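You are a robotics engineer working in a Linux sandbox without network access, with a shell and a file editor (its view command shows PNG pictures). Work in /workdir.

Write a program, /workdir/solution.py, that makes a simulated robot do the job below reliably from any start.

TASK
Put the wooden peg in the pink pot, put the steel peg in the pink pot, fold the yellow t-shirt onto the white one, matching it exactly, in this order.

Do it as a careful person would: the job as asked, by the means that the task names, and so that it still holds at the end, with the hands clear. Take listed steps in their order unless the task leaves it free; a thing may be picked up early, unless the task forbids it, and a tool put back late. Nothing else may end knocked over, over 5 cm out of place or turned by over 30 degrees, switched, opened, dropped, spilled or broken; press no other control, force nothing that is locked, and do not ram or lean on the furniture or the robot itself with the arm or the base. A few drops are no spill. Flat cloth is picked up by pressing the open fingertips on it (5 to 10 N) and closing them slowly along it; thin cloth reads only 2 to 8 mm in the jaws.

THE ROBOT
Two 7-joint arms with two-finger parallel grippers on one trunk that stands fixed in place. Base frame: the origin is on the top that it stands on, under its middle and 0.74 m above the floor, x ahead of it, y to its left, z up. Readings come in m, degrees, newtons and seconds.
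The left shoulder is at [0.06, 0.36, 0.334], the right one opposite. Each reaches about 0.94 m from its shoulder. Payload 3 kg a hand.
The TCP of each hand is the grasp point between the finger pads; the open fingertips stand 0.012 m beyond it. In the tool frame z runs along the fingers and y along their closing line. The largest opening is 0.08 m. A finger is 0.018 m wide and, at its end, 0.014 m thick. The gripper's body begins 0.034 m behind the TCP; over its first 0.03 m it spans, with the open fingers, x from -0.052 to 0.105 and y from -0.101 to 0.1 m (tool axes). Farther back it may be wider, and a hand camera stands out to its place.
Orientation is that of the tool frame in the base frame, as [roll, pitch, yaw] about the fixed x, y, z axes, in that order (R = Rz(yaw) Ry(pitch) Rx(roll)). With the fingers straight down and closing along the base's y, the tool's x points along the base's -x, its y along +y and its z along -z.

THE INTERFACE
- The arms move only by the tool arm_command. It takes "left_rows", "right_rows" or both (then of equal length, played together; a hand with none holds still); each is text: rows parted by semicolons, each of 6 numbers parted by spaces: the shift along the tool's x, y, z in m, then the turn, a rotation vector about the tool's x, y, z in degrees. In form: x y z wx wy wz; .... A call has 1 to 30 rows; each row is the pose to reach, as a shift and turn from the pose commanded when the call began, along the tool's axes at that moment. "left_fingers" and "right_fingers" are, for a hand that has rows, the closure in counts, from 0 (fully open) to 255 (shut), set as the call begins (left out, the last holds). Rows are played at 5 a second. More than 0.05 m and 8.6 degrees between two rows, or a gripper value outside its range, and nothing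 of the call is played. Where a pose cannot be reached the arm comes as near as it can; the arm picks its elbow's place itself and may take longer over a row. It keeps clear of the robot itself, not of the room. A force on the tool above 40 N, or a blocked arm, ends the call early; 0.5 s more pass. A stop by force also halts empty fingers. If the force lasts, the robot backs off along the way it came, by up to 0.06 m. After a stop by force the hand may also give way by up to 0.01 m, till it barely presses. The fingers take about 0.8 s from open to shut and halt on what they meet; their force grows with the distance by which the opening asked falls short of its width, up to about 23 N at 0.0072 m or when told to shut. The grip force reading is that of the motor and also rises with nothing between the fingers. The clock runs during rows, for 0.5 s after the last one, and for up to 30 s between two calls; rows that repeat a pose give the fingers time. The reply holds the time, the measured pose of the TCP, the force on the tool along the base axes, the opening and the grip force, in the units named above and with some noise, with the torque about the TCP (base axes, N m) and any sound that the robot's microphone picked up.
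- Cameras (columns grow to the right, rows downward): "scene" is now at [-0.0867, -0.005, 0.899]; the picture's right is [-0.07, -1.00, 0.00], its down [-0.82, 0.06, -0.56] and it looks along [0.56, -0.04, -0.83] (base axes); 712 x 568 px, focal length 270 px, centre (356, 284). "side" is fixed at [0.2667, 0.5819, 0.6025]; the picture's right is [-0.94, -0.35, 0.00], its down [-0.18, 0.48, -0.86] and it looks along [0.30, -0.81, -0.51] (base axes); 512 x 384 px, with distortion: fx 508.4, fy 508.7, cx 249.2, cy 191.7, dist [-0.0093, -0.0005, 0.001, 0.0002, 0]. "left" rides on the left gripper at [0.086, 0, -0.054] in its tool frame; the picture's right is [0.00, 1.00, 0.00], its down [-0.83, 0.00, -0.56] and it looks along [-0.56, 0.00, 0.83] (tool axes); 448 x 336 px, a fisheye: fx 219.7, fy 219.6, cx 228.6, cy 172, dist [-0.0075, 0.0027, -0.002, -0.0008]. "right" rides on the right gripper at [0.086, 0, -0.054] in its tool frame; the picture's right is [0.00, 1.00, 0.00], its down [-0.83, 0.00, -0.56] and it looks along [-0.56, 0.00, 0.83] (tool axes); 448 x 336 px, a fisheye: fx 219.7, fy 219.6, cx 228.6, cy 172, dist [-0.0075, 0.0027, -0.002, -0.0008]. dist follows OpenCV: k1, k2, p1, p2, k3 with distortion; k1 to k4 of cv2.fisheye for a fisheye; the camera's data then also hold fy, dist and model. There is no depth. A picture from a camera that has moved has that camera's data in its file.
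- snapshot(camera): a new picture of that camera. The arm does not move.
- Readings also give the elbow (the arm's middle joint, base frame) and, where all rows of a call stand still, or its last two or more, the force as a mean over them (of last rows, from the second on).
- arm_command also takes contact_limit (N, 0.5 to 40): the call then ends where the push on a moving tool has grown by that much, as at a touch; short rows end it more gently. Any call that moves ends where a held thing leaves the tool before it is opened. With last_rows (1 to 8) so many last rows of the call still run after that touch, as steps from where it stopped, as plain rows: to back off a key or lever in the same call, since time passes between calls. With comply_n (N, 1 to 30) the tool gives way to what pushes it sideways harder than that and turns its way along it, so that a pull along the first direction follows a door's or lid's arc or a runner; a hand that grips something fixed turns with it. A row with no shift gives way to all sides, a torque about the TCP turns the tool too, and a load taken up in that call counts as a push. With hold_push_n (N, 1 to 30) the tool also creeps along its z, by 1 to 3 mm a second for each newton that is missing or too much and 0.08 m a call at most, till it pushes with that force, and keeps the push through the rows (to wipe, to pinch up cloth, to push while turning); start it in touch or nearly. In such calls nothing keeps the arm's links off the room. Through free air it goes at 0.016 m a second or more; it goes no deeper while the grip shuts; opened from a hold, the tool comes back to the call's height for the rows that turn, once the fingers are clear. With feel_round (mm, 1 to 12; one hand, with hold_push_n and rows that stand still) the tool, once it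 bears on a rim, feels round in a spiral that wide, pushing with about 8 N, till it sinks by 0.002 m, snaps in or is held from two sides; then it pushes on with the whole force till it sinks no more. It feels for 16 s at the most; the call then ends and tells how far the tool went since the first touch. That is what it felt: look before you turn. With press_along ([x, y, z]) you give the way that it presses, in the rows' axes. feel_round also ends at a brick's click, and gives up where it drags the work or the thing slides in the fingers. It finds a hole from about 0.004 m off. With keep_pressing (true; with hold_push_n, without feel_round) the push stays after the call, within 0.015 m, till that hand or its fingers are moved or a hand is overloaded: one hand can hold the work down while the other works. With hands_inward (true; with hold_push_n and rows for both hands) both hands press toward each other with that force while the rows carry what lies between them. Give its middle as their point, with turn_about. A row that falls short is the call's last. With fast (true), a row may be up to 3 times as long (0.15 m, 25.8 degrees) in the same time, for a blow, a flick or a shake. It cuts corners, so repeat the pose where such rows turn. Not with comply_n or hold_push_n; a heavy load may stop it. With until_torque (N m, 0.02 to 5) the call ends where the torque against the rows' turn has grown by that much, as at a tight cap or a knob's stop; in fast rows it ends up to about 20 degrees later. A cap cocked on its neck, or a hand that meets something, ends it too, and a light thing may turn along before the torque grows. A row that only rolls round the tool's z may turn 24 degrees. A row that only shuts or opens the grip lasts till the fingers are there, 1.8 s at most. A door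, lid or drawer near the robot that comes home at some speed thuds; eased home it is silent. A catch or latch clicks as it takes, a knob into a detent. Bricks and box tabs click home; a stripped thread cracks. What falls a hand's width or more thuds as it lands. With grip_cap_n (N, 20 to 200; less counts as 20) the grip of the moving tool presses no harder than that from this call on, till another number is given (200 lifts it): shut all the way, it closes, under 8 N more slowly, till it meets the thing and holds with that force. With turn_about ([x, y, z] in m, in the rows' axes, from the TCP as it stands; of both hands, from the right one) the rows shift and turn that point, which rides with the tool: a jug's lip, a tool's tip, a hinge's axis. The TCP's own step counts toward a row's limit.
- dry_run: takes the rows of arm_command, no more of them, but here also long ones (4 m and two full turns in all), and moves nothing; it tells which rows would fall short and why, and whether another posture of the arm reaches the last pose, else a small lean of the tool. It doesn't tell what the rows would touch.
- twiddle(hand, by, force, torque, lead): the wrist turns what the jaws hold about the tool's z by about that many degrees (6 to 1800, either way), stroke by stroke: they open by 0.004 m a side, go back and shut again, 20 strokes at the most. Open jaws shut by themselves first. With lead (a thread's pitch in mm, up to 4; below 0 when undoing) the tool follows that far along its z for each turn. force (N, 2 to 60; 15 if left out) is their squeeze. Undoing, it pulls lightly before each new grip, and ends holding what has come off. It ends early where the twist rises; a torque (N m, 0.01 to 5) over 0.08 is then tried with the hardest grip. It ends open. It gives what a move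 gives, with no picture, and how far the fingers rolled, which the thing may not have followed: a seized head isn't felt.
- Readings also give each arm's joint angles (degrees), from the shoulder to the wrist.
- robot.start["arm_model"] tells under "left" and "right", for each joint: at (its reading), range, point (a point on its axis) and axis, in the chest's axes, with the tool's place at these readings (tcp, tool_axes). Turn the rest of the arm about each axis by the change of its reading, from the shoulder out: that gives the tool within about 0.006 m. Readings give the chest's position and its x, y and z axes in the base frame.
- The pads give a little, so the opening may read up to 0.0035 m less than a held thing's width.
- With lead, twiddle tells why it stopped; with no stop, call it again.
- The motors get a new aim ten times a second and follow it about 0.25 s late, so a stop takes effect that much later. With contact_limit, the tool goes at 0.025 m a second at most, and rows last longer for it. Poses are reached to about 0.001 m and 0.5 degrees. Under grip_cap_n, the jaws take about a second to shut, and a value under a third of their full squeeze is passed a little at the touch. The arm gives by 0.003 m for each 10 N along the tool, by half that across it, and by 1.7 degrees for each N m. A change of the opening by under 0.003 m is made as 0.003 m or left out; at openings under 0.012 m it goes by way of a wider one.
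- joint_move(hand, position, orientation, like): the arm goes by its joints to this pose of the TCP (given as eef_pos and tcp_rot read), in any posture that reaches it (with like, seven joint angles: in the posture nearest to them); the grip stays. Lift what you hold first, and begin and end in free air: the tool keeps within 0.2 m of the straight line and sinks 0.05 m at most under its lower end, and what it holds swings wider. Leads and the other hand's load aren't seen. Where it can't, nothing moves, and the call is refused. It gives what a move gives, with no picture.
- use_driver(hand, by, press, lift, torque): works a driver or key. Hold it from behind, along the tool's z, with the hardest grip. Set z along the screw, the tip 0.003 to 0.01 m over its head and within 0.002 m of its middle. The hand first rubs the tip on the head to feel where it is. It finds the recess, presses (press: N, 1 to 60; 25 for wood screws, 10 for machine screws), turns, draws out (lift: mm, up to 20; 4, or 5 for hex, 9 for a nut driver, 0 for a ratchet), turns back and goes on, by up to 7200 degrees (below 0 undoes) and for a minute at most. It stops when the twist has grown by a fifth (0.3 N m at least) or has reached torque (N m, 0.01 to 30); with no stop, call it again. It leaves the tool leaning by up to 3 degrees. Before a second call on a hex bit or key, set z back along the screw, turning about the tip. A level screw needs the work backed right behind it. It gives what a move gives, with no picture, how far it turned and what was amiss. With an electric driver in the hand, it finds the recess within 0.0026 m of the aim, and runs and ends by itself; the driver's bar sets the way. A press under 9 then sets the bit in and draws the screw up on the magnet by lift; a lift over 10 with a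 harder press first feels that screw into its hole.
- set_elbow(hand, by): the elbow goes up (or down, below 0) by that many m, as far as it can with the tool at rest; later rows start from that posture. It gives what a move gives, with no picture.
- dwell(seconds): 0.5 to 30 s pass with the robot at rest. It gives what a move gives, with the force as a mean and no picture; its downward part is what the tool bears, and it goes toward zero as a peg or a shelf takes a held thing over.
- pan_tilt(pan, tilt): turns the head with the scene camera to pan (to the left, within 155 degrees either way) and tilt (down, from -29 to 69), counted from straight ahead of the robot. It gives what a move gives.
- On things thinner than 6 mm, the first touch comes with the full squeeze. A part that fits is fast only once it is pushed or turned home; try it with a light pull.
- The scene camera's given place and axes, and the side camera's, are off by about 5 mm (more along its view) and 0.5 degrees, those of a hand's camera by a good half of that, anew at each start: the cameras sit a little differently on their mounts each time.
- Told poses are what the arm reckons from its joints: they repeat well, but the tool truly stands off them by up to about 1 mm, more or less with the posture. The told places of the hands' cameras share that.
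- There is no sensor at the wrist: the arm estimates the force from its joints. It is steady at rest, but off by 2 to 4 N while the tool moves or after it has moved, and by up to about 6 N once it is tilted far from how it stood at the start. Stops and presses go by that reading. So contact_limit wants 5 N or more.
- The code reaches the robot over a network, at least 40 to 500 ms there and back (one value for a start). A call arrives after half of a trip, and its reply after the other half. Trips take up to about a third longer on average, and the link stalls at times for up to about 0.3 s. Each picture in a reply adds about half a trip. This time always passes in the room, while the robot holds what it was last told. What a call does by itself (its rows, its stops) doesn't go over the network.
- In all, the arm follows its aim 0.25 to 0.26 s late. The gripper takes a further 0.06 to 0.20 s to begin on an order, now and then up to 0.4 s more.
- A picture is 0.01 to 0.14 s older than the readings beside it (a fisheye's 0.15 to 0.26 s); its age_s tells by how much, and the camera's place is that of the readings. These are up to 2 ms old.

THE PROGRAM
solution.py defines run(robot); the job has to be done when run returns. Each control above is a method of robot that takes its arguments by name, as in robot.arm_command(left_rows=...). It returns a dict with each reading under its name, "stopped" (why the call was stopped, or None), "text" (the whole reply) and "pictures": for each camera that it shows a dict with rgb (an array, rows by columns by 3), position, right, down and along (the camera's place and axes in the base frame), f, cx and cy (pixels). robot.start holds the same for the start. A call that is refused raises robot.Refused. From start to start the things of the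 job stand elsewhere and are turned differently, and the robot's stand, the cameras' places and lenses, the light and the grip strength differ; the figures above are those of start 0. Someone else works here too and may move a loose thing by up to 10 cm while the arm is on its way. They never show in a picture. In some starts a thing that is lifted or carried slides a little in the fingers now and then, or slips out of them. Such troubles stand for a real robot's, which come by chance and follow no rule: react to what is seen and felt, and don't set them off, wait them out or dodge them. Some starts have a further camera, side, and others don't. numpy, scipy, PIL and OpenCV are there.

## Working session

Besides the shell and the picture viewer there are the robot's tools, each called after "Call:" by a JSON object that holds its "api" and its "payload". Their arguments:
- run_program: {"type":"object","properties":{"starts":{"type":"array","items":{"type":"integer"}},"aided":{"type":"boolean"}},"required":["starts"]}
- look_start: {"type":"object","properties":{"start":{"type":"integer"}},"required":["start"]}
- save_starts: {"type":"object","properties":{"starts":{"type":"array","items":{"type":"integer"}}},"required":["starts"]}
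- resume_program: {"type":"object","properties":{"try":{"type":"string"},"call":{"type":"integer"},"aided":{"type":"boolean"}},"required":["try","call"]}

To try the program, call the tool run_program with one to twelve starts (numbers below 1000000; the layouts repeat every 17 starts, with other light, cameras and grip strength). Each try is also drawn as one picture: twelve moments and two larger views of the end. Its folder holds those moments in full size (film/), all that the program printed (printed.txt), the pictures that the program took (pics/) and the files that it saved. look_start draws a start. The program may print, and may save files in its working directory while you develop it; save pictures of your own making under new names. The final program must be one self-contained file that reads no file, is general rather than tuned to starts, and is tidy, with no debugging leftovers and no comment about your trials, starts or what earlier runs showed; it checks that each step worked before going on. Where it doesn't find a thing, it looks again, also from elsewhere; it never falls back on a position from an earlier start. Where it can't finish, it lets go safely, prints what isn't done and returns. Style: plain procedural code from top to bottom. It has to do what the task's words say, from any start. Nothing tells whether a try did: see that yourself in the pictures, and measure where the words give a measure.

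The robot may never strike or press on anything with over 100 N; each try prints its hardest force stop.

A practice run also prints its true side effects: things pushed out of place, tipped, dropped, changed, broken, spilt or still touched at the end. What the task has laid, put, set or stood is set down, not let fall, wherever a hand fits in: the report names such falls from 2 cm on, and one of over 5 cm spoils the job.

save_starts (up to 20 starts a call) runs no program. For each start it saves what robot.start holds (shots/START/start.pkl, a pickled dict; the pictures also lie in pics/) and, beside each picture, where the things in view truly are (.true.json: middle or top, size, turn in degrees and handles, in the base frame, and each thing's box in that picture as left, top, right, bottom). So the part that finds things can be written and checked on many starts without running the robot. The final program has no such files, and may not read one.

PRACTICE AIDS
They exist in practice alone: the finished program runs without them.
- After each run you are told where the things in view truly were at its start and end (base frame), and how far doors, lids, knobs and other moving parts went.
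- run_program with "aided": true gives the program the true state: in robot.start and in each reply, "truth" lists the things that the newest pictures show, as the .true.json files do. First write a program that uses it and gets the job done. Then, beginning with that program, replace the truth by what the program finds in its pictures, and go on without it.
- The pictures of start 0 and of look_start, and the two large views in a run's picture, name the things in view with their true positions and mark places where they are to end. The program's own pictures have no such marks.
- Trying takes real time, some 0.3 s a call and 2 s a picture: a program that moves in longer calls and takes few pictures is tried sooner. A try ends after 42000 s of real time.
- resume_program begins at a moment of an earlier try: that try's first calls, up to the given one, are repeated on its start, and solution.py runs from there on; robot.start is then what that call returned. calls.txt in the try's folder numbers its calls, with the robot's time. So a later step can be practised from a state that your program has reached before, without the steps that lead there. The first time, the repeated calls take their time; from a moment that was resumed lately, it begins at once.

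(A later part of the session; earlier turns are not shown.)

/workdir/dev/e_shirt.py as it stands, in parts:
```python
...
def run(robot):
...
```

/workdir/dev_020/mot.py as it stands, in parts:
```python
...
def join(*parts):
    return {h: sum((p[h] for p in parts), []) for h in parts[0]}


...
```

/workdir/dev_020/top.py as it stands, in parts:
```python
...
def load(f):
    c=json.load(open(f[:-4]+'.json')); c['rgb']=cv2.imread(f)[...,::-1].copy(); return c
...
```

Call:
{"api": "run_program", "payload": {"starts": [219,206,208,209,210,211,213,214,215,216,218,220]}}

```text
start 219: the program ran to its end; ended at 353 s after 138 calls; force stops 0; side effects: none; picture: runs/021_start219/film.png
truly, at the start (base frame, m): wooden peg middle [0.219, -0.171, 0.008], turned 38.0 degrees; pink pot middle [0.083, -0.096, 0.025], turned 38.0 degrees; steel peg middle [0.151, -0.259, 0.008], turned 45.0 degrees; yellow t-shirt middle [0.338, 0.102, 0.032], its own corners (two of the hem, then the upper outer ends) [[0.397, 0.049, 0.001], [0.34, 0.094, 0.001], [0.372, 0.206, 0.001], [0.322, 0.009, 0.001]], the middle of its top edge [0.294, 0.177, 0.005], 20% lying open; folded white t-shirt middle [0.636, 0.349, 0.031], turned 46.0 degrees; folded blue t-shirt middle [0.634, 0.346, 0.01], turned 44.0 degrees
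truly, at the end (base frame, m): wooden peg middle [0.084, -0.098, 0.012], turned -23.0 degrees; pink pot middle [0.083, -0.096, 0.025], turned 38.0 degrees; steel peg middle [0.091, -0.1, 0.028], turned -22.0 degrees; yellow t-shirt middle [0.637, 0.339, 0.054], its own corners (two of the hem, then the upper outer ends) [[0.545, 0.357, 0.052], [0.637, 0.428, 0.059], [0.662, 0.412, 0.055], [0.571, 0.322, 0.059]], the middle of its top edge [0.555, 0.428, 0.038], 29% lying open; folded white t-shirt middle [0.639, 0.346, 0.031], turned 45.0 degrees; folded blue t-shirt middle [0.639, 0.343, 0.01], turned 44.0 degrees; blue washing trug middle [0.457, 0.617, 0.043], turned -45.0 degrees
Done.

start 206: the program ran to its end; ended at 317 s after 143 calls; force stops 0; side effects: none; picture: runs/021_start206/film.png
truly, at the start (base frame, m): wooden peg middle [0.631, -0.171, 0.008], turned -175.0 degrees; pink pot middle [0.473, -0.267, 0.025], turned 109.0 degrees; steel peg middle [0.615, -0.311, 0.008], turned -99.0 degrees; yellow t-shirt middle [0.523, 0.179, 0.032], its own corners (two of the hem, then the upper outer ends) [[0.444, 0.175, 0.001], [0.516, 0.183, 0.001], [0.572, 0.081, 0.001], [0.468, 0.256, 0.001]], the middle of its top edge [0.607, 0.157, 0.005], 20% lying open
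truly, at the end (base frame, m): wooden peg middle [0.471, -0.269, 0.012], turned -175.0 degrees; pink pot middle [0.473, -0.267, 0.025], turned 109.0 degrees; steel peg middle [0.471, -0.27, 0.028], turned -85.0 degrees; yellow t-shirt middle [0.55, 0.597, 0.057], its own corners (two of the hem, then the upper outer ends) [[0.474, 0.533, 0.043], [0.479, 0.652, 0.046], [0.512, 0.676, 0.064], [0.526, 0.541, 0.067]], the middle of its top edge [0.427, 0.597, 0.043], 28% lying open; folded white t-shirt middle [0.541, 0.599, 0.031], turned 91.0 degrees; folded blue t-shirt middle [0.541, 0.595, 0.01], turned 90.0 degrees
Done.

start 208: the program ran to its end; ended at 300 s after 129 calls; force stops 1, the hardest at 50 N; side effects: none; picture: runs/021_start208/film.png
truly, at the start (base frame, m): wooden peg middle [0.647, -0.185, 0.008], turned 149.0 degrees; pink pot middle [0.515, -0.225, 0.025], turned 39.0 degrees; steel peg middle [0.645, -0.278, 0.008], turned 98.0 degrees; yellow t-shirt middle [0.517, 0.161, 0.032], its own corners (two of the hem, then the upper outer ends) [[0.596, 0.165, 0.001], [0.524, 0.157, 0.001], [0.468, 0.259, 0.001], [0.572, 0.084, 0.001]], the middle of its top edge [0.433, 0.183, 0.005], 20% lying open
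truly, at the end (base frame, m): wooden peg middle [0.513, -0.228, 0.012], turned 148.0 degrees; pink pot middle [0.515, -0.225, 0.025], turned 39.0 degrees; steel peg middle [0.508, -0.225, 0.028], turned -121.0 degrees; yellow t-shirt middle [0.54, 0.552, 0.055], its own corners (two of the hem, then the upper outer ends) [[0.463, 0.484, 0.047], [0.455, 0.617, 0.051], [0.488, 0.604, 0.064], [0.517, 0.485, 0.061]], the middle of its top edge [0.426, 0.53, 0.043], 29% lying open; folded white t-shirt middle [0.53, 0.552, 0.031], turned 97.0 degrees; folded blue t-shirt middle [0.53, 0.543, 0.01], turned 96.0 degrees
Done.

start 209: the program ran to its end; ended at 404 s after 180 calls; force stops 0; side effects: none; picture: runs/021_start209/film.png
truly, at the start (base frame, m): wooden peg middle [0.612, -0.142, 0.008], turned 103.0 degrees; pink pot middle [0.467, -0.243, 0.025], turned -39.0 degrees; steel peg middle [0.609, -0.268, 0.008], turned 94.0 degrees; yellow t-shirt middle [0.523, 0.179, 0.032], its own corners (two of the hem, then the upper outer ends) [[0.444, 0.175, 0.001], [0.516, 0.183, 0.001], [0.572, 0.081, 0.001], [0.468, 0.256, 0.001]], the middle of its top edge [0.607, 0.157, 0.005], 20% lying open
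truly, at the end (base frame, m): wooden peg middle [0.465, -0.24, 0.012], turned 95.0 degrees; pink pot middle [0.467, -0.243, 0.025], turned -39.0 degrees; steel peg middle [0.472, -0.246, 0.028], turned 5.0 degrees; yellow t-shirt middle [0.559, 0.538, 0.056], its own corners (two of the hem, then the upper outer ends) [[0.489, 0.448, 0.043], [0.477, 0.58, 0.044], [0.511, 0.626, 0.061], [0.55, 0.468, 0.067]], the middle of its top edge [0.435, 0.538, 0.043], 29% lying open; folded white t-shirt middle [0.55, 0.541, 0.031], turned 94.0 degrees; folded blue t-shirt middle [0.548, 0.534, 0.01], turned 93.0 degrees
Done.

start 210: the program ran to its end; ended at 260 s after 124 calls; force stops 0; side effects: none; picture: runs/021_start210/film.png
truly, at the start (base frame, m): wooden peg middle [0.652, -0.125, 0.008], turned -101.0 degrees; pink pot middle [0.491, -0.21, 0.025], turned 76.0 degrees; steel peg middle [0.623, -0.309, 0.008], turned 17.0 degrees; yellow t-shirt middle [0.517, 0.161, 0.032], its own corners (two of the hem, then the upper outer ends) [[0.596, 0.165, 0.001], [0.524, 0.157, 0.001], [0.468, 0.259, 0.001], [0.572, 0.084, 0.001]], the middle of its top edge [0.433, 0.183, 0.005], 20% lying open
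truly, at the end (base frame, m): wooden peg middle [0.492, -0.211, 0.012], turned -101.0 degrees; pink pot middle [0.491, -0.21, 0.025], turned 76.0 degrees; steel peg middle [0.493, -0.211, 0.028], turned -11.0 degrees; yellow t-shirt middle [0.56, 0.548, 0.056], its own corners (two of the hem, then the upper outer ends) [[0.484, 0.499, 0.046], [0.484, 0.597, 0.052], [0.525, 0.614, 0.062], [0.536, 0.479, 0.06]], the middle of its top edge [0.438, 0.548, 0.039], 29% lying open; folded white t-shirt middle [0.556, 0.549, 0.031], turned 91.0 degrees; folded blue t-shirt middle [0.556, 0.545, 0.01], turned 90.0 degrees
Done.

start 211: the program ran to its end; ended at 287 s after 131 calls; force stops 0; side effects: none; picture: runs/021_start211/film.png
truly, at the start (base frame, m): wooden peg middle [0.645, -0.139, 0.008], turned 1.0 degrees; pink pot middle [0.507, -0.194, 0.025], turned -15.0 degrees; steel peg middle [0.62, -0.25, 0.008], turned 90.0 degrees; yellow t-shirt middle [0.517, 0.161, 0.032], its own corners (two of the hem, then the upper outer ends) [[0.596, 0.165, 0.001], [0.524, 0.157, 0.001], [0.468, 0.259, 0.001], [0.572, 0.084, 0.001]], the middle of its top edge [0.433, 0.183, 0.005], 20% lying open
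truly, at the end (base frame, m): wooden peg middle [0.52, -0.19, 0.012], turned 7.0 degrees; pink pot middle [0.513, -0.194, 0.025], turned -17.0 degrees; steel peg middle [0.508, -0.194, 0.028], turned 96.0 degrees; yellow t-shirt middle [0.558, 0.567, 0.056], its own corners (two of the hem, then the upper outer ends) [[0.483, 0.515, 0.052], [0.493, 0.628, 0.047], [0.513, 0.632, 0.062], [0.507, 0.499, 0.061]], the middle of its top edge [0.434, 0.58, 0.039], 29% lying open; folded white t-shirt middle [0.552, 0.564, 0.031], turned 88.0 degrees; folded blue t-shirt middle [0.552, 0.563, 0.01], turned 87.0 degrees
Done.

start 213: the program ran to its end; ended at 307 s after 143 calls; force stops 0; side effects: none; picture: runs/021_start213/film.png
truly, at the start (base frame, m): wooden peg middle [0.645, -0.162, 0.008], turned 172.0 degrees; pink pot middle [0.471, -0.222, 0.025], turned 69.0 degrees; steel peg middle [0.631, -0.299, 0.008], turned -157.0 degrees; yellow t-shirt middle [0.523, 0.179, 0.032], its own corners (two of the hem, then the upper outer ends) [[0.444, 0.175, 0.001], [0.516, 0.183, 0.001], [0.572, 0.081, 0.001], [0.468, 0.256, 0.001]], the middle of its top edge [0.607, 0.157, 0.005], 20% lying open
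truly, at the end (base frame, m): wooden peg middle [0.471, -0.221, 0.012], turned 171.0 degrees; pink pot middle [0.471, -0.222, 0.025], turned 69.0 degrees; steel peg middle [0.471, -0.221, 0.028], turned -102.0 degrees; yellow t-shirt middle [0.573, 0.593, 0.048], its own corners (two of the hem, then the upper outer ends) [[0.622, 0.466, 0.005], [0.571, 0.655, 0.048], [0.515, 0.655, 0.048], [0.512, 0.549, 0.049]], the middle of its top edge [0.406, 0.591, 0.024], 37% lying open; folded white t-shirt middle [0.545, 0.595, 0.031], turned 91.0 degrees; folded blue t-shirt middle [0.544, 0.591, 0.01], turned 90.0 degrees
Stopped: the shirt does not lie squarely on the pile
Not done: match it to the white one

start 214: the program ran to its end; ended at 289 s after 133 calls; force stops 0; side effects: none; picture: runs/021_start214/film.png
truly, at the start (base frame, m): wooden peg middle [0.623, -0.132, 0.008], turned -18.0 degrees; pink pot middle [0.494, -0.175, 0.025], turned 61.0 degrees; steel peg middle [0.628, -0.288, 0.008], turned 55.0 degrees; yellow t-shirt middle [0.517, 0.161, 0.032], its own corners (two of the hem, then the upper outer ends) [[0.596, 0.165, 0.001], [0.524, 0.157, 0.001], [0.468, 0.259, 0.001], [0.572, 0.084, 0.001]], the middle of its top edge [0.433, 0.183, 0.005], 20% lying open
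truly, at the end (base frame, m): wooden peg middle [0.498, -0.175, 0.012], turned -19.0 degrees; pink pot middle [0.494, -0.175, 0.025], turned 61.0 degrees; steel peg middle [0.494, -0.174, 0.028], turned 73.0 degrees; yellow t-shirt middle [0.563, 0.555, 0.055], its own corners (two of the hem, then the upper outer ends) [[0.477, 0.483, 0.048], [0.486, 0.605, 0.048], [0.524, 0.613, 0.053], [0.532, 0.484, 0.052]], the middle of its top edge [0.445, 0.566, 0.043], 29% lying open; folded white t-shirt middle [0.55, 0.551, 0.031], turned 90.0 degrees; folded blue t-shirt middle [0.552, 0.548, 0.01], turned 89.0 degrees; blue washing trug middle [0.248, 0.575, 0.043], turned -6.0 degrees
Done.

start 215: the program ran to its end; ended at 270 s after 128 calls; force stops 0; side effects: none; picture: runs/021_start215/film.png
truly, at the start (base frame, m): wooden peg middle [0.649, -0.147, 0.008], turned -18.0 degrees; pink pot middle [0.518, -0.185, 0.025], turned 100.0 degrees; steel peg middle [0.617, -0.302, 0.008], turned -3.0 degrees; yellow t-shirt middle [0.517, 0.161, 0.032], its own corners (two of the hem, then the upper outer ends) [[0.596, 0.165, 0.001], [0.524, 0.157, 0.001], [0.468, 0.259, 0.001], [0.572, 0.084, 0.001]], the middle of its top edge [0.433, 0.183, 0.005], 20% lying open
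truly, at the end (base frame, m): wooden peg middle [0.521, -0.183, 0.012], turned -20.0 degrees; pink pot middle [0.518, -0.185, 0.025], turned 100.0 degrees; steel peg middle [0.518, -0.178, 0.028], turned 71.0 degrees; yellow t-shirt middle [0.556, 0.576, 0.054], its own corners (two of the hem, then the upper outer ends) [[0.524, 0.464, 0.002], [0.528, 0.674, 0.052], [0.513, 0.652, 0.05], [0.506, 0.534, 0.046]], the middle of its top edge [0.425, 0.597, 0.031], 33% lying open; folded white t-shirt middle [0.542, 0.578, 0.031], turned 82.0 degrees; folded blue t-shirt middle [0.543, 0.581, 0.01], turned 81.0 degrees
Done.

start 216: the program ran to its end; ended at 314 s after 137 calls; force stops 0; side effects: none; picture: runs/021_start216/film.png
truly, at the start (base frame, m): wooden peg middle [0.608, -0.166, 0.008], turned 148.0 degrees; pink pot middle [0.485, -0.224, 0.025], turned 111.0 degrees; steel peg middle [0.617, -0.29, 0.008], turned 46.0 degrees; yellow t-shirt middle [0.523, 0.179, 0.032], its own corners (two of the hem, then the upper outer ends) [[0.444, 0.175, 0.001], [0.516, 0.183, 0.001], [0.572, 0.081, 0.001], [0.468, 0.256, 0.001]], the middle of its top edge [0.607, 0.157, 0.005], 20% lying open
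truly, at the end (base frame, m): wooden peg middle [0.484, -0.225, 0.012], turned 148.0 degrees; pink pot middle [0.485, -0.224, 0.025], turned 111.0 degrees; steel peg middle [0.484, -0.22, 0.028], turned 59.0 degrees; yellow t-shirt middle [0.564, 0.553, 0.056], its own corners (two of the hem, then the upper outer ends) [[0.513, 0.491, 0.043], [0.485, 0.624, 0.056], [0.519, 0.619, 0.06], [0.531, 0.499, 0.064]], the middle of its top edge [0.435, 0.559, 0.043], 29% lying open; folded white t-shirt middle [0.547, 0.551, 0.031], turned 90.0 degrees; folded blue t-shirt middle [0.548, 0.549, 0.01], turned 89.0 degrees; blue washing trug middle [0.242, 0.581, 0.043], turned -10.0 degrees
Done.

start 218: the program ran to its end; ended at 300 s after 142 calls; force stops 1, the hardest at 52 N; side effects: none; picture: runs/021_start218/film.png
truly, at the start (base frame, m): wooden peg middle [0.645, -0.158, 0.008], turned -138.0 degrees; pink pot middle [0.521, -0.227, 0.025], turned -119.0 degrees; steel peg middle [0.647, -0.284, 0.008], turned 120.0 degrees; yellow t-shirt middle [0.517, 0.161, 0.032], its own corners (two of the hem, then the upper outer ends) [[0.596, 0.165, 0.001], [0.524, 0.157, 0.001], [0.468, 0.259, 0.001], [0.572, 0.084, 0.001]], the middle of its top edge [0.433, 0.183, 0.005], 20% lying open; folded white t-shirt middle [0.552, 0.493, 0.031], turned 95.0 degrees; folded blue t-shirt middle [0.551, 0.487, 0.01], turned 93.0 degrees
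truly, at the end (base frame, m): wooden peg middle [0.523, -0.233, 0.012], turned -139.0 degrees; pink pot middle [0.521, -0.227, 0.025], turned -119.0 degrees; steel peg middle [0.519, -0.225, 0.028], turned 134.0 degrees; yellow t-shirt middle [0.566, 0.503, 0.053], its own corners (two of the hem, then the upper outer ends) [[0.499, 0.439, 0.051], [0.51, 0.611, 0.002], [0.517, 0.545, 0.05], [0.542, 0.427, 0.059]], the middle of its top edge [0.437, 0.504, 0.043], 33% lying open; folded white t-shirt middle [0.551, 0.501, 0.031], turned 94.0 degrees; folded blue t-shirt middle [0.55, 0.495, 0.01], turned 93.0 degrees
Done.

start 220: the program ran to its end; ended at 330 s after 142 calls; force stops 0; side effects: none; picture: runs/021_start220/film.png
truly, at the start (base frame, m): wooden peg middle [0.647, -0.14, 0.008], turned 118.0 degrees; pink pot middle [0.492, -0.207, 0.025], turned 122.0 degrees; steel peg middle [0.629, -0.244, 0.008], turned 25.0 degrees; yellow t-shirt middle [0.523, 0.179, 0.032], its own corners (two of the hem, then the upper outer ends) [[0.444, 0.175, 0.001], [0.516, 0.183, 0.001], [0.572, 0.081, 0.001], [0.468, 0.256, 0.001]], the middle of its top edge [0.607, 0.157, 0.005], 20% lying open
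truly, at the end (base frame, m): wooden peg middle [0.494, -0.206, 0.012], turned 121.0 degrees; pink pot middle [0.492, -0.207, 0.025], turned 122.0 degrees; steel peg middle [0.495, -0.207, 0.028], turned -148.0 degrees; yellow t-shirt middle [0.571, 0.537, 0.055], its own corners (two of the hem, then the upper outer ends) [[0.498, 0.467, 0.044], [0.509, 0.589, 0.06], [0.529, 0.629, 0.056], [0.509, 0.482, 0.057]], the middle of its top edge [0.441, 0.55, 0.043], 31% lying open; folded white t-shirt middle [0.558, 0.54, 0.031], turned 88.0 degrees; folded blue t-shirt middle [0.559, 0.538, 0.01], turned 87.0 degrees
Done.
```

```bash
cd /workdir; cat dev/fin.py; cat dev/lg.py; python3 dev/fin.py v/m.png 8 021_start213 021_start215 021_start218 021_start219 021_start209 021_start220
```

```text
"""Top views of the cloth looks of runs, one run a row: fin.py OUT COLS RUN..."""
import sys,glob,pickle,os,re; sys.path[:0]=['/workdir','/workdir/dev']
os.chdir('/workdir')
from solution import *
from mont import mont
ims=[]; N=int(sys.argv[2])
for r in sys.argv[3:]:
    ns=[int(n) for n in re.findall(r'#(\d+)see: area',open(f'runs/{r}/log.txt').read())][-N:]
    ims+=[np.zeros((330,330,3),np.uint8)]*(N-len(ns))
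    for n in ns:
        c=pickle.load(open(glob.glob(f'runs/{r}/shot{n:03d}_*.pkl')[0],'rb'))['cam']
        p=np.array(c['position']); w=0.3 if p[2]>0.45 else 0.17; z=0.05 if p[1]>0.2 and p[2]<0.45 else 0.005
        g=np.linspace(w,-w,330); P3=np.dstack([*np.meshgrid(p[0]+g,p[1]+g,indexing='ij'),np.full((330,330),z)])
        u,v=cv2.split(project(c,P3).astype(np.float32)); im=cv2.remap(c['rgb'],u,v,cv2.INTER_CUBIC)[...,::-1].copy()
        cv2.putText(im,'%s #%d'%(r.split('start')[1],n),(4,16),0,0.55,(0,0,255),2); ims.append(im)
mont(ims,sys.argv[1],N,min(330,1980//N))
"""Short form of a run's log: lg.py RUN [from-text] [width]"""
import sys,re
t=open(f'/workdir/runs/{sys.argv[1]}/log.txt').read()
t=t[t.rindex('in pot?'):].split('\n',1)[1] if len(sys.argv)<3 or sys.argv[2]=='-' else t[t.index(sys.argv[2]):]
w=int(sys.argv[3]) if len(sys.argv)>3 else 150
for l in t.split('\n'):
    if l.startswith(('[see]','[pressed]','  File','    ')): continue
    l=re.sub(r' real=\d+','',l); l=re.sub(r'\{centre:.*own_corners.*','',l); l=re.sub(r'F\[\S+ \S+ (\S+)\]',r'F\1',l); l=l.replace('0.','.').replace(' -0 ',' 0 ').replace(' -0 ',' 0 ').replace(' 0 0 F',' F')
    print(l[:w])
```

View /workdir/v/m.png

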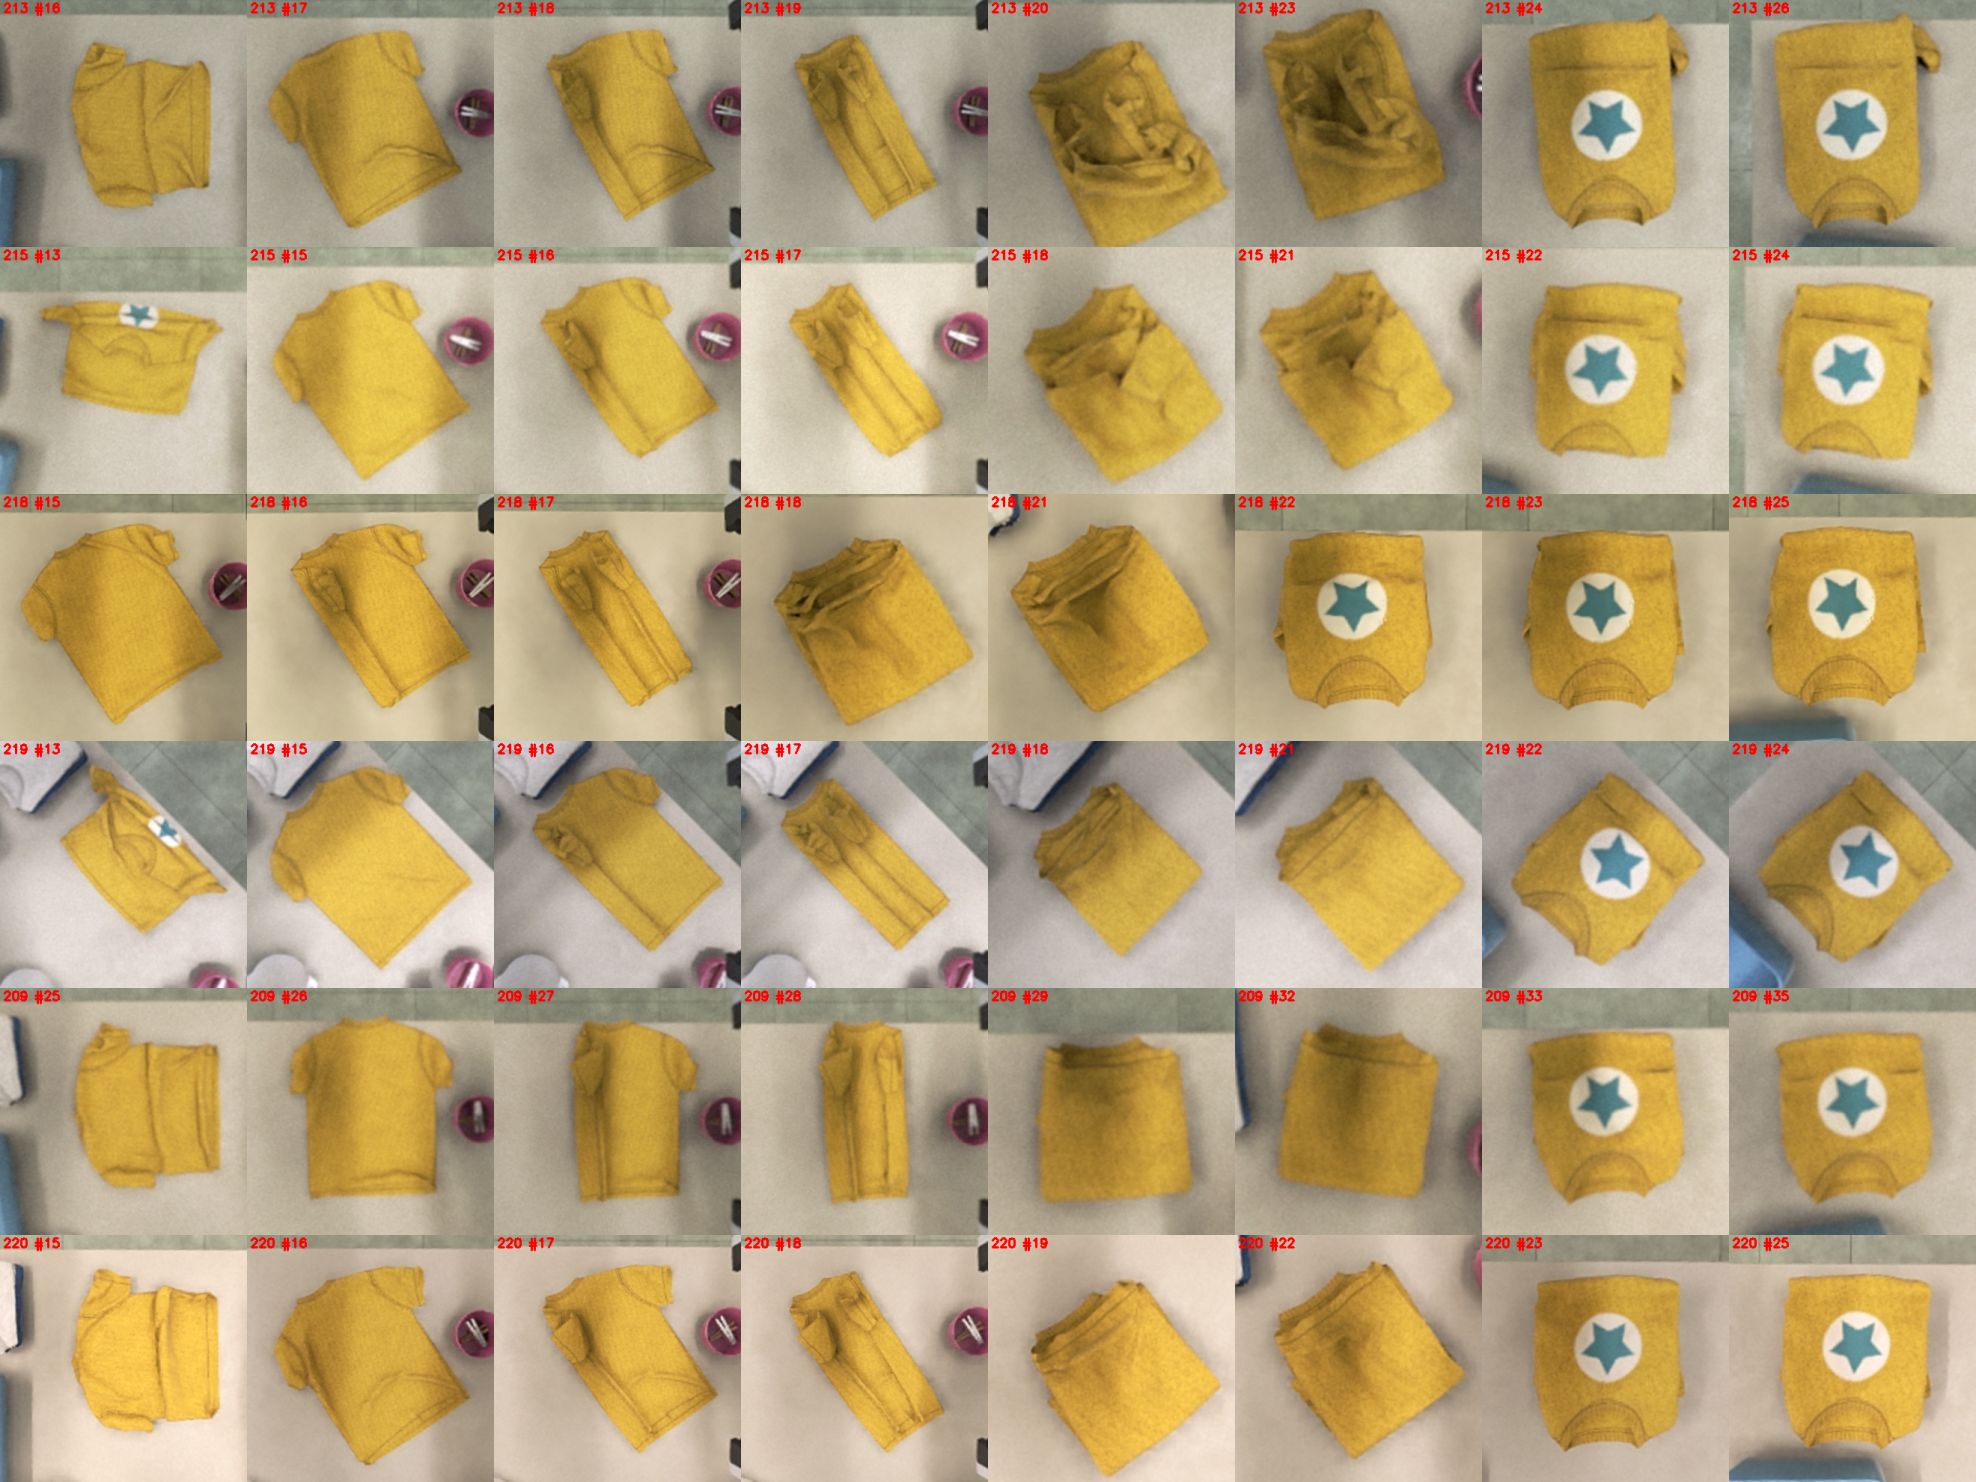

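```bash
cd /workdir; for k in 213 215 218 219 209 220 206 208 210 211 214 216; do echo "== $k"; python3 dev/lg.py 021_start$k - 170 | awk '/side -1/{n=NR} {a[NR]=$0} END{for(i=n+1;i<=NR;i++){print a[i]; if(a[i]~/packet/)break}}'; done
```

```text
== 213
[shut] t=192.7 | l .234 .016 .017 -62 F5.1 w.0025 | r .304 -.107 .017 118 F1.4 w.0022
   dry left hand would fall short: row 8 (row 8: the arm would meet the other arm; short by .005 m and .0 degrees; another posture of the arm reaches the l
   dry left hand would fall short: row 8 (row 8: the arm would meet the other arm; short by .005 m and .0 degrees; another posture of the arm reaches the l
   dry left hand would fall short: row 8 (row 8: the arm would meet the other arm; short by .005 m and .0 degrees; another posture of the arm reaches the l
   resync left [-.133 -.069 .129 -.044 .200 .100] None [left hand out of reach, approached as far as the arm can: row 8 (row 8: the arm would meet the other arm; short by
   resync right [-.126 -.065 .126 -.044 -.000 -.100] None [left hand out of reach, approached as far as the arm can: row 8 (row 8: the arm would meet the other arm; short
[carried] t=196.1 | l .429 .118 .161 -62 F-.8 w.0025 | r .502 -.004 .158 118 F-.5 w.0022
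   resync left [.0010 .0010 -.054 .100 -.100 -.100] None [left hand out of reach, approached as far as the arm can: row 7 (row 7: the arm would meet the other arm; short 
   unwind right [41 -24 -35 144 -16 57 -100] [6 -20 -1.100 145 -.500 55 -112]
#20see: area .0456 print .0000 None
   packet [.513 .077] 27 [.252 .184] fill .984 True
== 215
[shut] t=165.8 | l .249 -.010 .018 -55 F9.5 w.0020 | r .325 -.129 .018 126 F1.0 w.0018
   dry every row is in reach
[carried] t=169.5 | l .539 .198 .032 -54 F.0 w.0020 | r .621 .081 .032 126 F-.3 w.0016
   unwind left [8 12 34 103 -22 82 -42] [59 11 -22 103 -13 80 -49]
#18see: area .0415 print .0000 None
   packet [.513 .094] 34 [.228 .184] fill .988 True
== 218
   resync left [-.0010 -.0010 .039 .094 .100 -.100] None [left hand out of reach, approached as far as the arm can: row 5 (row 5: the arm would meet the other arm; short 
   resync right [-.0010 -.000 .015 -.106 -.000 .100] None [left hand out of reach, approached as far as the arm can: row 5 (row 5: the arm would meet the other arm; short
[shut] t=15.4 | l .241 -.010 .051 -57 F1.0 w.0000 | r .320 -.129 .027 123 F-1.0 w.0000
[shut] t=157.3 | l .250 -.006 .018 -57 F7.4 w.0035 | r .330 -.123 .017 124 F8.1 w.0027
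   dry every row is in reach
[carried] t=161.0 | l .541 .186 .034 -57 F2.2 w.0035 | r .619 .068 .033 123 F-1.2 w.0027
   unwind left [-1.400 18 47 99 -28 86 -38] [65 14 -28 99 -10 81 -50]
#18see: area .0414 print .0000 None
   packet [.523 .084] 30 [.214 .197] fill .983 True
== 219
   unwind left [27 -36 58 162 28 70 7] [77 -22 2.400 163 .500 64 31]
[shut] t=215.2 | l .166 .069 .016 -45 F12.6 w.0035 | r .263 -.033 .017 135 F6.5 w.0035
   dry left hand would fall short: row 2, 3, 13 (row 2: the arm would meet the other arm; short by .005 m and 2.0 degrees; another posture of the arm reache
   dry every row is in reach
[carried] t=221.9 | l .427 .322 .032 -45 F-.5 w.0032 | r .526 .223 .034 135 F1.6 w.0035
   unwind left [90 -25 -50 132 -33 83 -34] [4 -18 29 134 -10 73 -56]
#18see: area .0357 print .0000 None
   packet [.426 .221] 43 [.204 .176] fill .994 True
== 209
[shut] t=289.0 | l .288 .063 .017 -89 F7.5 w.0023 | r .301 -.077 .015 91 F5.6 w.0030
   dry every row is in reach
[carried] t=293.6 | l .663 .081 .032 -89 F-.2 w.0023 | r .666 -.061 .032 91 F.7 w.0030
#29see: area .0397 print .0000 None
   packet [.584 .006] 2.255 [.205 .197] fill .985 True
== 220
[shut] t=213.9 | l .228 -.016 .017 -55 F7.9 w.0026 | r .309 -.129 .016 124 F5.3 w.0024
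   dry every row is in reach
[carried] t=218.1 | l .534 .199 .032 -56 F1.8 w.0026 | r .613 .083 .032 124 F.8 w.0024
   unwind left [8 12 35 103 -22 83 -41] [60 10 -22 104 -12 80 -48]
#19see: area .0391 print .0000 None
   packet [.503 .092] 34 [.207 .193] fill .979 True
== 206
[shut] t=199.8 | l .230 .041 .016 -65 F7.2 w.0032 | r .290 -.087 .016 115 F9.9 w.0024
   dry every row is in reach
[carried] t=203.9 | l .566 .198 .033 -65 F2.4 w.0032 | r .626 .069 .032 115 F.8 w.0024
   unwind left [7 15 36 100 -24 84 -41] [63 14 -27 100 -11 80 -51]
#19see: area .0386 print .0000 None
   packet [.525 .102] 20 [.206 .188] fill .992 True
== 208
[shut] t=178.7 | l .246 -.023 .016 -60 F7.2 w.0031 | r .318 -.144 .016 120 F9.8 w.0031
   dry every row is in reach
[carried] t=182.8 | l .562 .168 .031 -60 F-.7 w.0031 | r .633 .045 .032 120 F1.6 w.0031
   unwind left [13 20 32 93 -25 86 -40] [61 18 -23 94 -9 82 -50]
#18see: area .0369 print .0000 None
   packet [.537 .073] 31 [.203 .182] fill .999 True
== 210
[shut] t=155.5 | l .230 -.009 .016 -62 F5.4 w.0029 | r .296 -.133 .016 118 F8.3 w.0035
   dry every row is in reach
[carried] t=16.2 | l .555 .164 .033 -62 F3.1 w.0028 | r .622 .039 .033 118 F1.8 w.0034
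#18see: area .0371 print .0000 None
   packet [.527 .069] 29 [.207 .181] fill .992 True
== 211
[shut] t=176.0 | l .241 -.012 .016 -59 F8.7 w.0034 | r .317 -.131 .017 121 F5.3 w.0031
   dry every row is in reach
[carried] t=181.0 | l .562 .187 .032 -59 F.6 w.0032 | r .635 .066 .033 121 F2.8 w.0031
   unwind left [-1.300 19 47 97 -29 86 -38] [66 16 -30 98 -9 81 -51]
#19see: area .0390 print .0000 None
   packet [.532 .087] 32 [.214 .183] fill .994 True
== 214
   unwind left [44 -20 33 163 19 36 8] [71 -18 2.400 163 1.100 35 21]
[shut] t=173.8 | l .221 -.027 .016 -51 F7.8 w.0031 | r .310 -.135 .016 129 F8.7 w.0032
   dry every row is in reach
[carried] t=178.2 | l .513 .211 .032 -51 F.9 w.0031 | r .602 .100 .032 129 F1.3 w.0031
   unwind left [8 7 33 109 -19 81 -43] [55 6 -16 109 -15 79 -46]
#18see: area .0390 print .0000 None
   packet [.504 .111] 40 [.204 .191] fill .998 True
== 216
[shut] t=196.6 | l .229 .002 .017 -59 F7.4 w.0027 | r .304 -.116 .017 121 F9.5 w.0024
   dry every row is in reach
[carried] t=201.7 | l .550 .195 .032 -59 F.5 w.0027 | r .625 .074 .032 121 F.9 w.0024
   unwind left [-3 16 48 101 -26 85 -38] [62 12 -24 102 -12 80 -49]
#19see: area .0386 print .0000 None
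   packet [.517 .092] 30 [.209 .186] fill .993 True
```

```bash
cd /workdir; grep -h -A0 "narrow" runs/016_start*/log.txt | cut -c1-230 | head -40; echo; awk '$1>186 && $1<199' runs/021_start213/joints.txt; echo; awk '$1>143 && $1<162' runs/021_start218/joints.txt; echo;  awk '$1>158 && $1<170' runs/021_start215/joints.txt
```

```text
  narrow [0.270 -0.070] 35 0 every row is in reach
--
  narrow [0.250 -0.010] 28 0 every row is in reach
--
  narrow [0.550 0.150] 30 0 every row is in reach
--
  narrow [0.270 -0.070] 46 0 every row is in reach
--
  narrow [0.270 -0.070] 46 25 every row is in reach
--
  narrow [0.270 -0.070] 46 -25 every row is in reach
--
  narrow [0.400 0.220] 0 0 every row is in reach
--
  narrow [0.650 0.260] 0 0 every row is in reach
--
  narrow [0.650 0.360] 0 0 every row is in reach
--
  narrow [0.330 0.110] 56 0 right hand would fall short: row 7 (row 7: the arm would meet the other arm; short by 0.004 m and 0.0 degrees; no clear posture reaches the last pose from here; it does with the tool turned by [-3.0, 15
--
  narrow [0.330 0.110] 56 25 right hand would fall short: row 7, 8, 9, 10, 11, 12 (row 7: the arm would meet the other arm; short by 0.004 m and 0.0 degrees; no clear posture reaches the last pose from here; it does with the tool 
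--
  narrow [0.330 0.110] 56 -25 right hand would fall short: row 7, 8, 9, 10, 11, 12 (row 7: the arm would meet the other arm; short by 0.005 m and 0.0 degrees; no clear posture reaches the last pose from here; it does with the tool
--
  narrow [0.400 0.300] 0 0 every row is in reach
--
  narrow [0.400 0.300] 0 25 every row is in reach
--
  narrow [0.400 0.300] 0 -25 every row is in reach

188.5 | l 0.187 0.070 0.183 -62 -8 1 q 47 -23 21 164 11 45 -4 | r 0.323 -0.175 0.184 118 -1 6 q 57 -23 -24 164 -13 44 -73
190.9 | l 0.221 0.009 0.016 -62 0 0 q 53 21 6 154 -27 5 24 | r 0.290 -0.114 0.017 118 0 -0 q 52 18 2 162 28 -1 -92
192.7 | l 0.234 0.016 0.017 -62 0 0 q 55 21 4 155 -20 4 16 | r 0.304 -0.107 0.017 118 0 -0 q 53 19 -1 160 27 1 -92
196.1 | l 0.429 0.118 0.161 -62 0 0 q 26 -0 7 149 0 32 -29 | r 0.502 -0.004 0.158 118 -0 -0 q 64 19 -25 123 13 40 -88
197.5 | l 0.429 0.118 0.069 -62 -0 0 q 27 15 6 148 -5 17 -26 | r 0.503 -0.004 0.070 118 0 -0 q 57 30 -17 122 17 30 -90

143.9 | l 0.443 -0.028 0.418 -90 -21 0 q 61 7 -12 95 -12 94 -39 | r 0.478 -0.323 0.299 33 -0 0 q 30 -22 -24 145 -11 56 -20
147.1 | l 0.189 0.038 0.183 -57 0 0 q 69 -19 -1 165 -1 34 12 | r 0.344 -0.194 0.184 123 0 4 q 54 -23 -27 164 -16 42 -82
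149.0 | l 0.228 -0.020 0.053 -57 0 -0 q 67 15 -1 152 1 12 9 | r 0.306 -0.138 0.029 123 -0 0 q 47 14 -1 165 16 1 -93
150.4 | l 0.241 -0.010 0.051 -57 0 -0 q 65 15 -1 153 1 12 6 | r 0.320 -0.129 0.027 123 0 0 q 47 16 -2 162 15 2 -93
152.3 | l 0.241 -0.011 0.067 -57 0 -0 q 65 12 -1 153 1 14 7 | r 0.320 -0.128 0.044 123 0 0 q 50 12 -5 163 13 5 -91
156.0 | l 0.234 -0.016 0.017 -57 0 0 q 44 24 14 148 -37 10 36 | r 0.314 -0.133 0.017 123 0 -0 q 45 18 1 163 15 -1 -93
157.3 | l 0.250 -0.006 0.018 -57 0 0 q 37 24 17 148 -42 11 37 | r 0.330 -0.123 0.017 124 -0 -0 q 46 19 -1 160 14 1 -93
161.0 | l 0.541 0.186 0.034 -57 -0 0 q 1 29 16 132 -23 21 -20 | r 0.619 0.068 0.033 123 -0 -0 q 46 51 -10 87 12 42 -92

158.7 | l 0.439 -0.015 0.419 -90 -21 -0 q 36 5 15 98 -14 94 -38 | r 0.478 -0.323 0.300 35 -0 0 q 5 -20 0 145 0 55 -30
162.0 | l 0.198 0.040 0.184 -54 -0 0 q 45 -21 25 164 15 36 2 | r 0.348 -0.197 0.184 126 0 4 q 30 -21 -0 165 -1 40 -95
164.4 | l 0.235 -0.019 0.017 -54 0 0 q 51 23 9 149 -27 9 31 | r 0.311 -0.138 0.017 126 0 -1 q 40 18 -1 164 -8 -2 -78
165.8 | l 0.249 -0.010 0.018 -55 0 0 q 48 23 10 149 -27 9 29 | r 0.325 -0.129 0.018 126 0 -0 q 38 18 1 161 -8 0 -78
169.5 | l 0.539 0.198 0.032 -54 0 0 q 11 28 6 134 -9 19 -29 | r 0.621 0.081 0.032 126 0 -0 q 33 53 6 84 -7 44 -84
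```

```bash
cd /workdir; python3 - <<'EOF'
import pickle,glob,pprint
f=sorted(glob.glob('/workdir/shots/*/start.pkl'))[0]
d=pickle.load(open(f,'rb')); 
for h in ('left','right'):
    m=d['arm_model'][h]; pprint.pprint(m,width=200,compact=True)
EOF
grep -c "would meet" runs/0{17,18,21}_*/log.txt
```

```text
{'at': [14.49, 16.54, 3.87, 94.72, -1.21, 68.79, 18.69],
 'axis': [[0.0, 0.0, -1.0], [0.2502, 0.9682, 0.0], [-0.2757, 0.0712, -0.9586], [0.3123, 0.9498, -0.0192], [-0.8833, 0.2978, 0.362], [0.3196, 0.9476, 0.0004], [0.0001, -0.0004, 1.0]],
 'point': [[0.06, 0.36, 0.0], [0.06, 0.36, 0.0], [0.1471, 0.3375, 0.303], [0.2221, 0.3124, 0.2795], [0.5902, 0.1901, 0.2174], [0.5902, 0.1901, 0.2174], [0.6735, 0.162, 0.1104]],
 'range': [[-164.0, 164.0], [-99.0, 99.0], [-164.0, 164.0], [6.0, 174.0], [-164.0, 164.0], [-33.0, 179.0], [-209.0, 119.0]],
 'slides': [False, False, False, False, False, False, False],
 'tcp': [0.6735, 0.1621, 0.0104],
 'tool_axes': [[-1.0, -0.0009, 0.0001], [-0.0009, 1.0, 0.0004], [-0.0001, 0.0004, -1.0]]}
{'at': [0.08, 20.0, -0.1, 105.37, -0.01, 54.64, -0.01],
 'axis': [[0.0, 0.0, 1.0], [-0.0014, 1.0, 0.0], [0.342, 0.0005, 0.9397], [0.0002, 1.0, -0.0006], [0.8154, -0.0005, -0.5788], [0.0001, 1.0, -0.0007], [-0.0002, -0.0007, -1.0]],
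 'point': [[0.06, -0.36, 0.0], [0.06, -0.36, 0.0], [0.1681, -0.3599, 0.297], [0.2456, -0.3599, 0.2688], [0.6065, -0.3601, 0.1138], [0.6065, -0.3601, 0.1138], [0.6945, -0.3601, 0.0068]],
 'range': [[-164.0, 164.0], [-99.0, 99.0], [-164.0, 164.0], [6.0, 174.0], [-164.0, 164.0], [-33.0, 179.0], [-209.0, 119.0]],
 'slides': [False, False, False, False, False, False, False],
 'tcp': [0.6945, -0.3602, -0.0932],
 'tool_axes': [[-1.0, -0.0001, 0.0002], [-0.0001, 1.0, -0.0007], [-0.0002, -0.0007, -1.0]]}
runs/017_start1/log.txt:0
runs/017_start12/log.txt:4
runs/017_start13/log.txt:2
runs/017_start2/log.txt:0
runs/017_start5/log.txt:0
runs/017_start9/log.txt:4
runs/018_start144/log.txt:2
runs/018_start149/log.txt:0
runs/018_start151/log.txt:4
runs/018_start153/log.txt:0
runs/018_start154/log.txt:0
runs/018_start156/log.txt:0
runs/021_start206/log.txt:0
runs/021_start208/log.txt:0
runs/021_start209/log.txt:4
runs/021_start210/log.txt:1
runs/021_start211/log.txt:0
runs/021_start213/log.txt:6
runs/021_start214/log.txt:1
runs/021_start215/log.txt:0
runs/021_start216/log.txt:0
runs/021_start218/log.txt:2
runs/021_start219/log.txt:3
runs/021_start220/log.txt:0
```

```bash
cd /workdir; cat > dev/hf.py <<'EOF'
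"""The half fold's pinch in each run."""
import sys,re,glob
for d in sorted(sum((glob.glob(f'/workdir/runs/{p}*/log.txt') for p in sys.argv[1:]),[])):
    L=open(d).read().split('\n')
    ks=[i for i,l in enumerate(L) if 'packet' in l and 'fill' in l]
    if not ks: continue
    i=ks[0]; j=max(k for k in range(i) if 'side -1' in L[k] or 'side 1' in L[k])
    out=[]
    for l in L[j:i]:
        m=re.match(r'\[(pressed|shut)\].*?\| l \S+ \S+ (\S+) .*?F\[\S+ \S+ (\S+)\] w(\S+) \| r \S+ \S+ (\S+) .*?F\[\S+ \S+ (\S+)\] w(\S+)',l)
        if m: g=m.groups(); out.append('%s z %s %s F %5.1f %5.1f'%(g[0][0],g[1][2:],g[4][2:],float(g[2]),float(g[5]))+(' w %s %s'%(g[3][4:],g[6][4:]) if g[0]=='shut' else ''))
    print(d.split('/')[-2].ljust(13),' | '.join(out),L[i].split('] ')[1].split('[')[1] if 0 else re.findall(r'\[([^\]]*)\] fill',L[i]))
EOF
python3 dev/hf.py 015 017 018 021; grep -h "would meet" runs/021_start{209,210,214,218}/log.txt runs/018_start144/log.txt | cut -c1-260
```

```text
015_start127  p z 016 016 F   7.2   6.1 | s z 017 016 F   8.9   8.0 w 32 32 ['0.217 0.185']
015_start133  p z 018 017 F   9.3  12.6 | s z 018 018 F   9.4   7.2 w 00 19 | p z 018 018 F   9.8   7.1 | s z 018 018 F  10.3   7.1 w 00 19 | p z 018 018 F   8.9   7.1 | s z 018 018 F   8.6   7.2 w 00 19 ['0.409 0.188']
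015_start134   ['0.413 0.180']
015_start136  p z 016 018 F  11.6  14.0 | s z 016 019 F   7.5   8.5 w 23 17 ['0.217 0.187']
015_start137  p z 069 069 F   0.6  -0.1 | s z 067 068 F  -0.7   1.3 w 00 00 | p z 048 048 F   0.6   0.2 | s z 046 046 F  -1.7   0.6 w 00 00 | p z 054 047 F  -0.5  -0.2 | s z 052 045 F   0.0  -0.3 w 00 00 ['0.411 0.191']
015_start139  p z 016 017 F   7.5  11.4 | s z 016 017 F   7.1  12.3 w 19 22 ['0.216 0.182']
018_start144  p z 016 016 F   9.2   6.4 | s z 017 016 F   4.6  13.0 w 42 36 ['0.211 0.179']
018_start149  p z 017 017 F   8.6   8.5 | s z 017 017 F  10.8   8.9 w 24 24 ['0.215 0.184']
018_start151  p z 017 016 F   5.9   7.9 | s z 016 016 F   9.9  11.3 w 36 32 ['0.391 0.182']
018_start153  p z 017 016 F  13.2   7.8 | s z 017 016 F  10.3  11.4 w 18 25 ['0.214 0.177']
018_start154  p z 017 017 F   7.4   7.9 | s z 017 017 F   8.5  10.8 w 22 22 ['0.213 0.180']
018_start156  p z 016 016 F   4.6   5.6 | s z 016 016 F   7.2   8.5 w 31 31 ['0.206 0.184']
021_start206  p z 016 017 F   9.2   7.4 | s z 016 016 F   7.2   9.9 w 32 24 ['0.206 0.188']
021_start208  p z 016 016 F   9.0   5.7 | s z 016 016 F   7.2   9.8 w 31 31 ['0.203 0.182']
021_start209  p z 017 015 F  11.4   5.8 | s z 017 015 F   7.5   5.6 w 23 30 ['0.205 0.197']
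021_start210  p z 016 016 F   5.3   7.7 | s z 016 016 F   5.4   8.3 w 29 35 ['0.207 0.181']
021_start211  p z 017 016 F   6.2   7.8 | s z 016 017 F   8.7   5.3 w 34 31 ['0.214 0.183']
021_start213  p z 016 017 F  10.5   6.4 | s z 017 017 F   5.1  10.4 w 25 22 ['0.252 0.184']
021_start214  p z 017 016 F   4.6   5.8 | s z 016 016 F   7.8   8.7 w 31 32 ['0.204 0.191']
021_start215  p z 017 017 F  11.5   9.0 | s z 018 018 F   9.5  10.0 w 20 18 ['0.228 0.184']
021_start216  p z 017 017 F  10.1   8.3 | s z 017 017 F   7.4   9.5 w 27 24 ['0.209 0.186']
021_start218  p z 053 029 F   1.6  -1.7 | s z 051 027 F   1.0  -1.0 w 00 00 | p z 017 017 F   9.4   6.3 | s z 018 017 F   7.4   8.1 w 35 27 ['0.214 0.197']
021_start219  p z 016 017 F   3.2   2.3 | s z 016 017 F  12.6   6.5 w 35 35 ['0.204 0.176']
021_start220  p z 016 016 F   6.4   5.9 | s z 017 016 F   7.9   5.3 w 26 24 ['0.207 0.193']
   resync left [0.117 0.046 0.144 -55 -13 0.000] None [left hand out of reach, approached as far as the arm can: row 8 (row 8: the arm would meet the other arm; short by 0.007 m and 2.0 degrees)]
   resync right [-0.097 -0.103 0.069 -105 -0.200 0.000] None [left hand out of reach, approached as far as the arm can: row 8 (row 8: the arm would meet the other arm; short by 0.007 m and 2.0 degrees)]
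   resync left [-0.109 0.006 -0.156 50 12 -0.300] None [left hand out of reach, approached as far as the arm can: row 6 (row 6: the arm would meet the other arm; short by 0.003 m and 1.0 degrees)]
   resync right [0.112 0.142 -0.090 0.045 0.100 -0.100] None [left hand out of reach, approached as far as the arm can: row 6 (row 6: the arm would meet the other arm; short by 0.003 m and 1.0 degrees)]
   resync left [0.006 0.005 0.0020 -0.100 0.100 -0.100] None [left hand out of reach, approached as far as the arm can: row 8 (row 8: the arm would meet the other arm; short by 0.007 m and 0.0 degrees)]
   resync left [-0.000 0.000 -0.023 0.100 0.228 0.299] None [left hand out of reach, approached as far as the arm can: row 9 (row 9: the arm would meet the other arm; short by 0.024 m and 0.0 degrees)]
   resync left [-0.0010 -0.0010 0.039 0.094 0.100 -0.100] None [left hand out of reach, approached as far as the arm can: row 5 (row 5: the arm would meet the other arm; short by 0.024 m and 0.0 degrees)]
   resync right [-0.0010 -0.000 0.015 -0.106 -0.000 0.100] None [left hand out of reach, approached as far as the arm can: row 5 (row 5: the arm would meet the other arm; short by 0.024 m and 0.0 degrees)]
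   resync left [-0.148 -0.017 -0.226 86 17 -0.100] None [left hand out of reach, approached as far as the arm can: row 4 (row 4: the arm would meet the other arm; short by 0.021 m and 7.0 degrees)]
   resync right [0.133 0.251 -0.122 -0.041 -0.000 0.100] None [left hand out of reach, approached as far as the arm can: row 4 (row 4: the arm would meet the other arm; short by 0.021 m and 7.0 degrees)]
```

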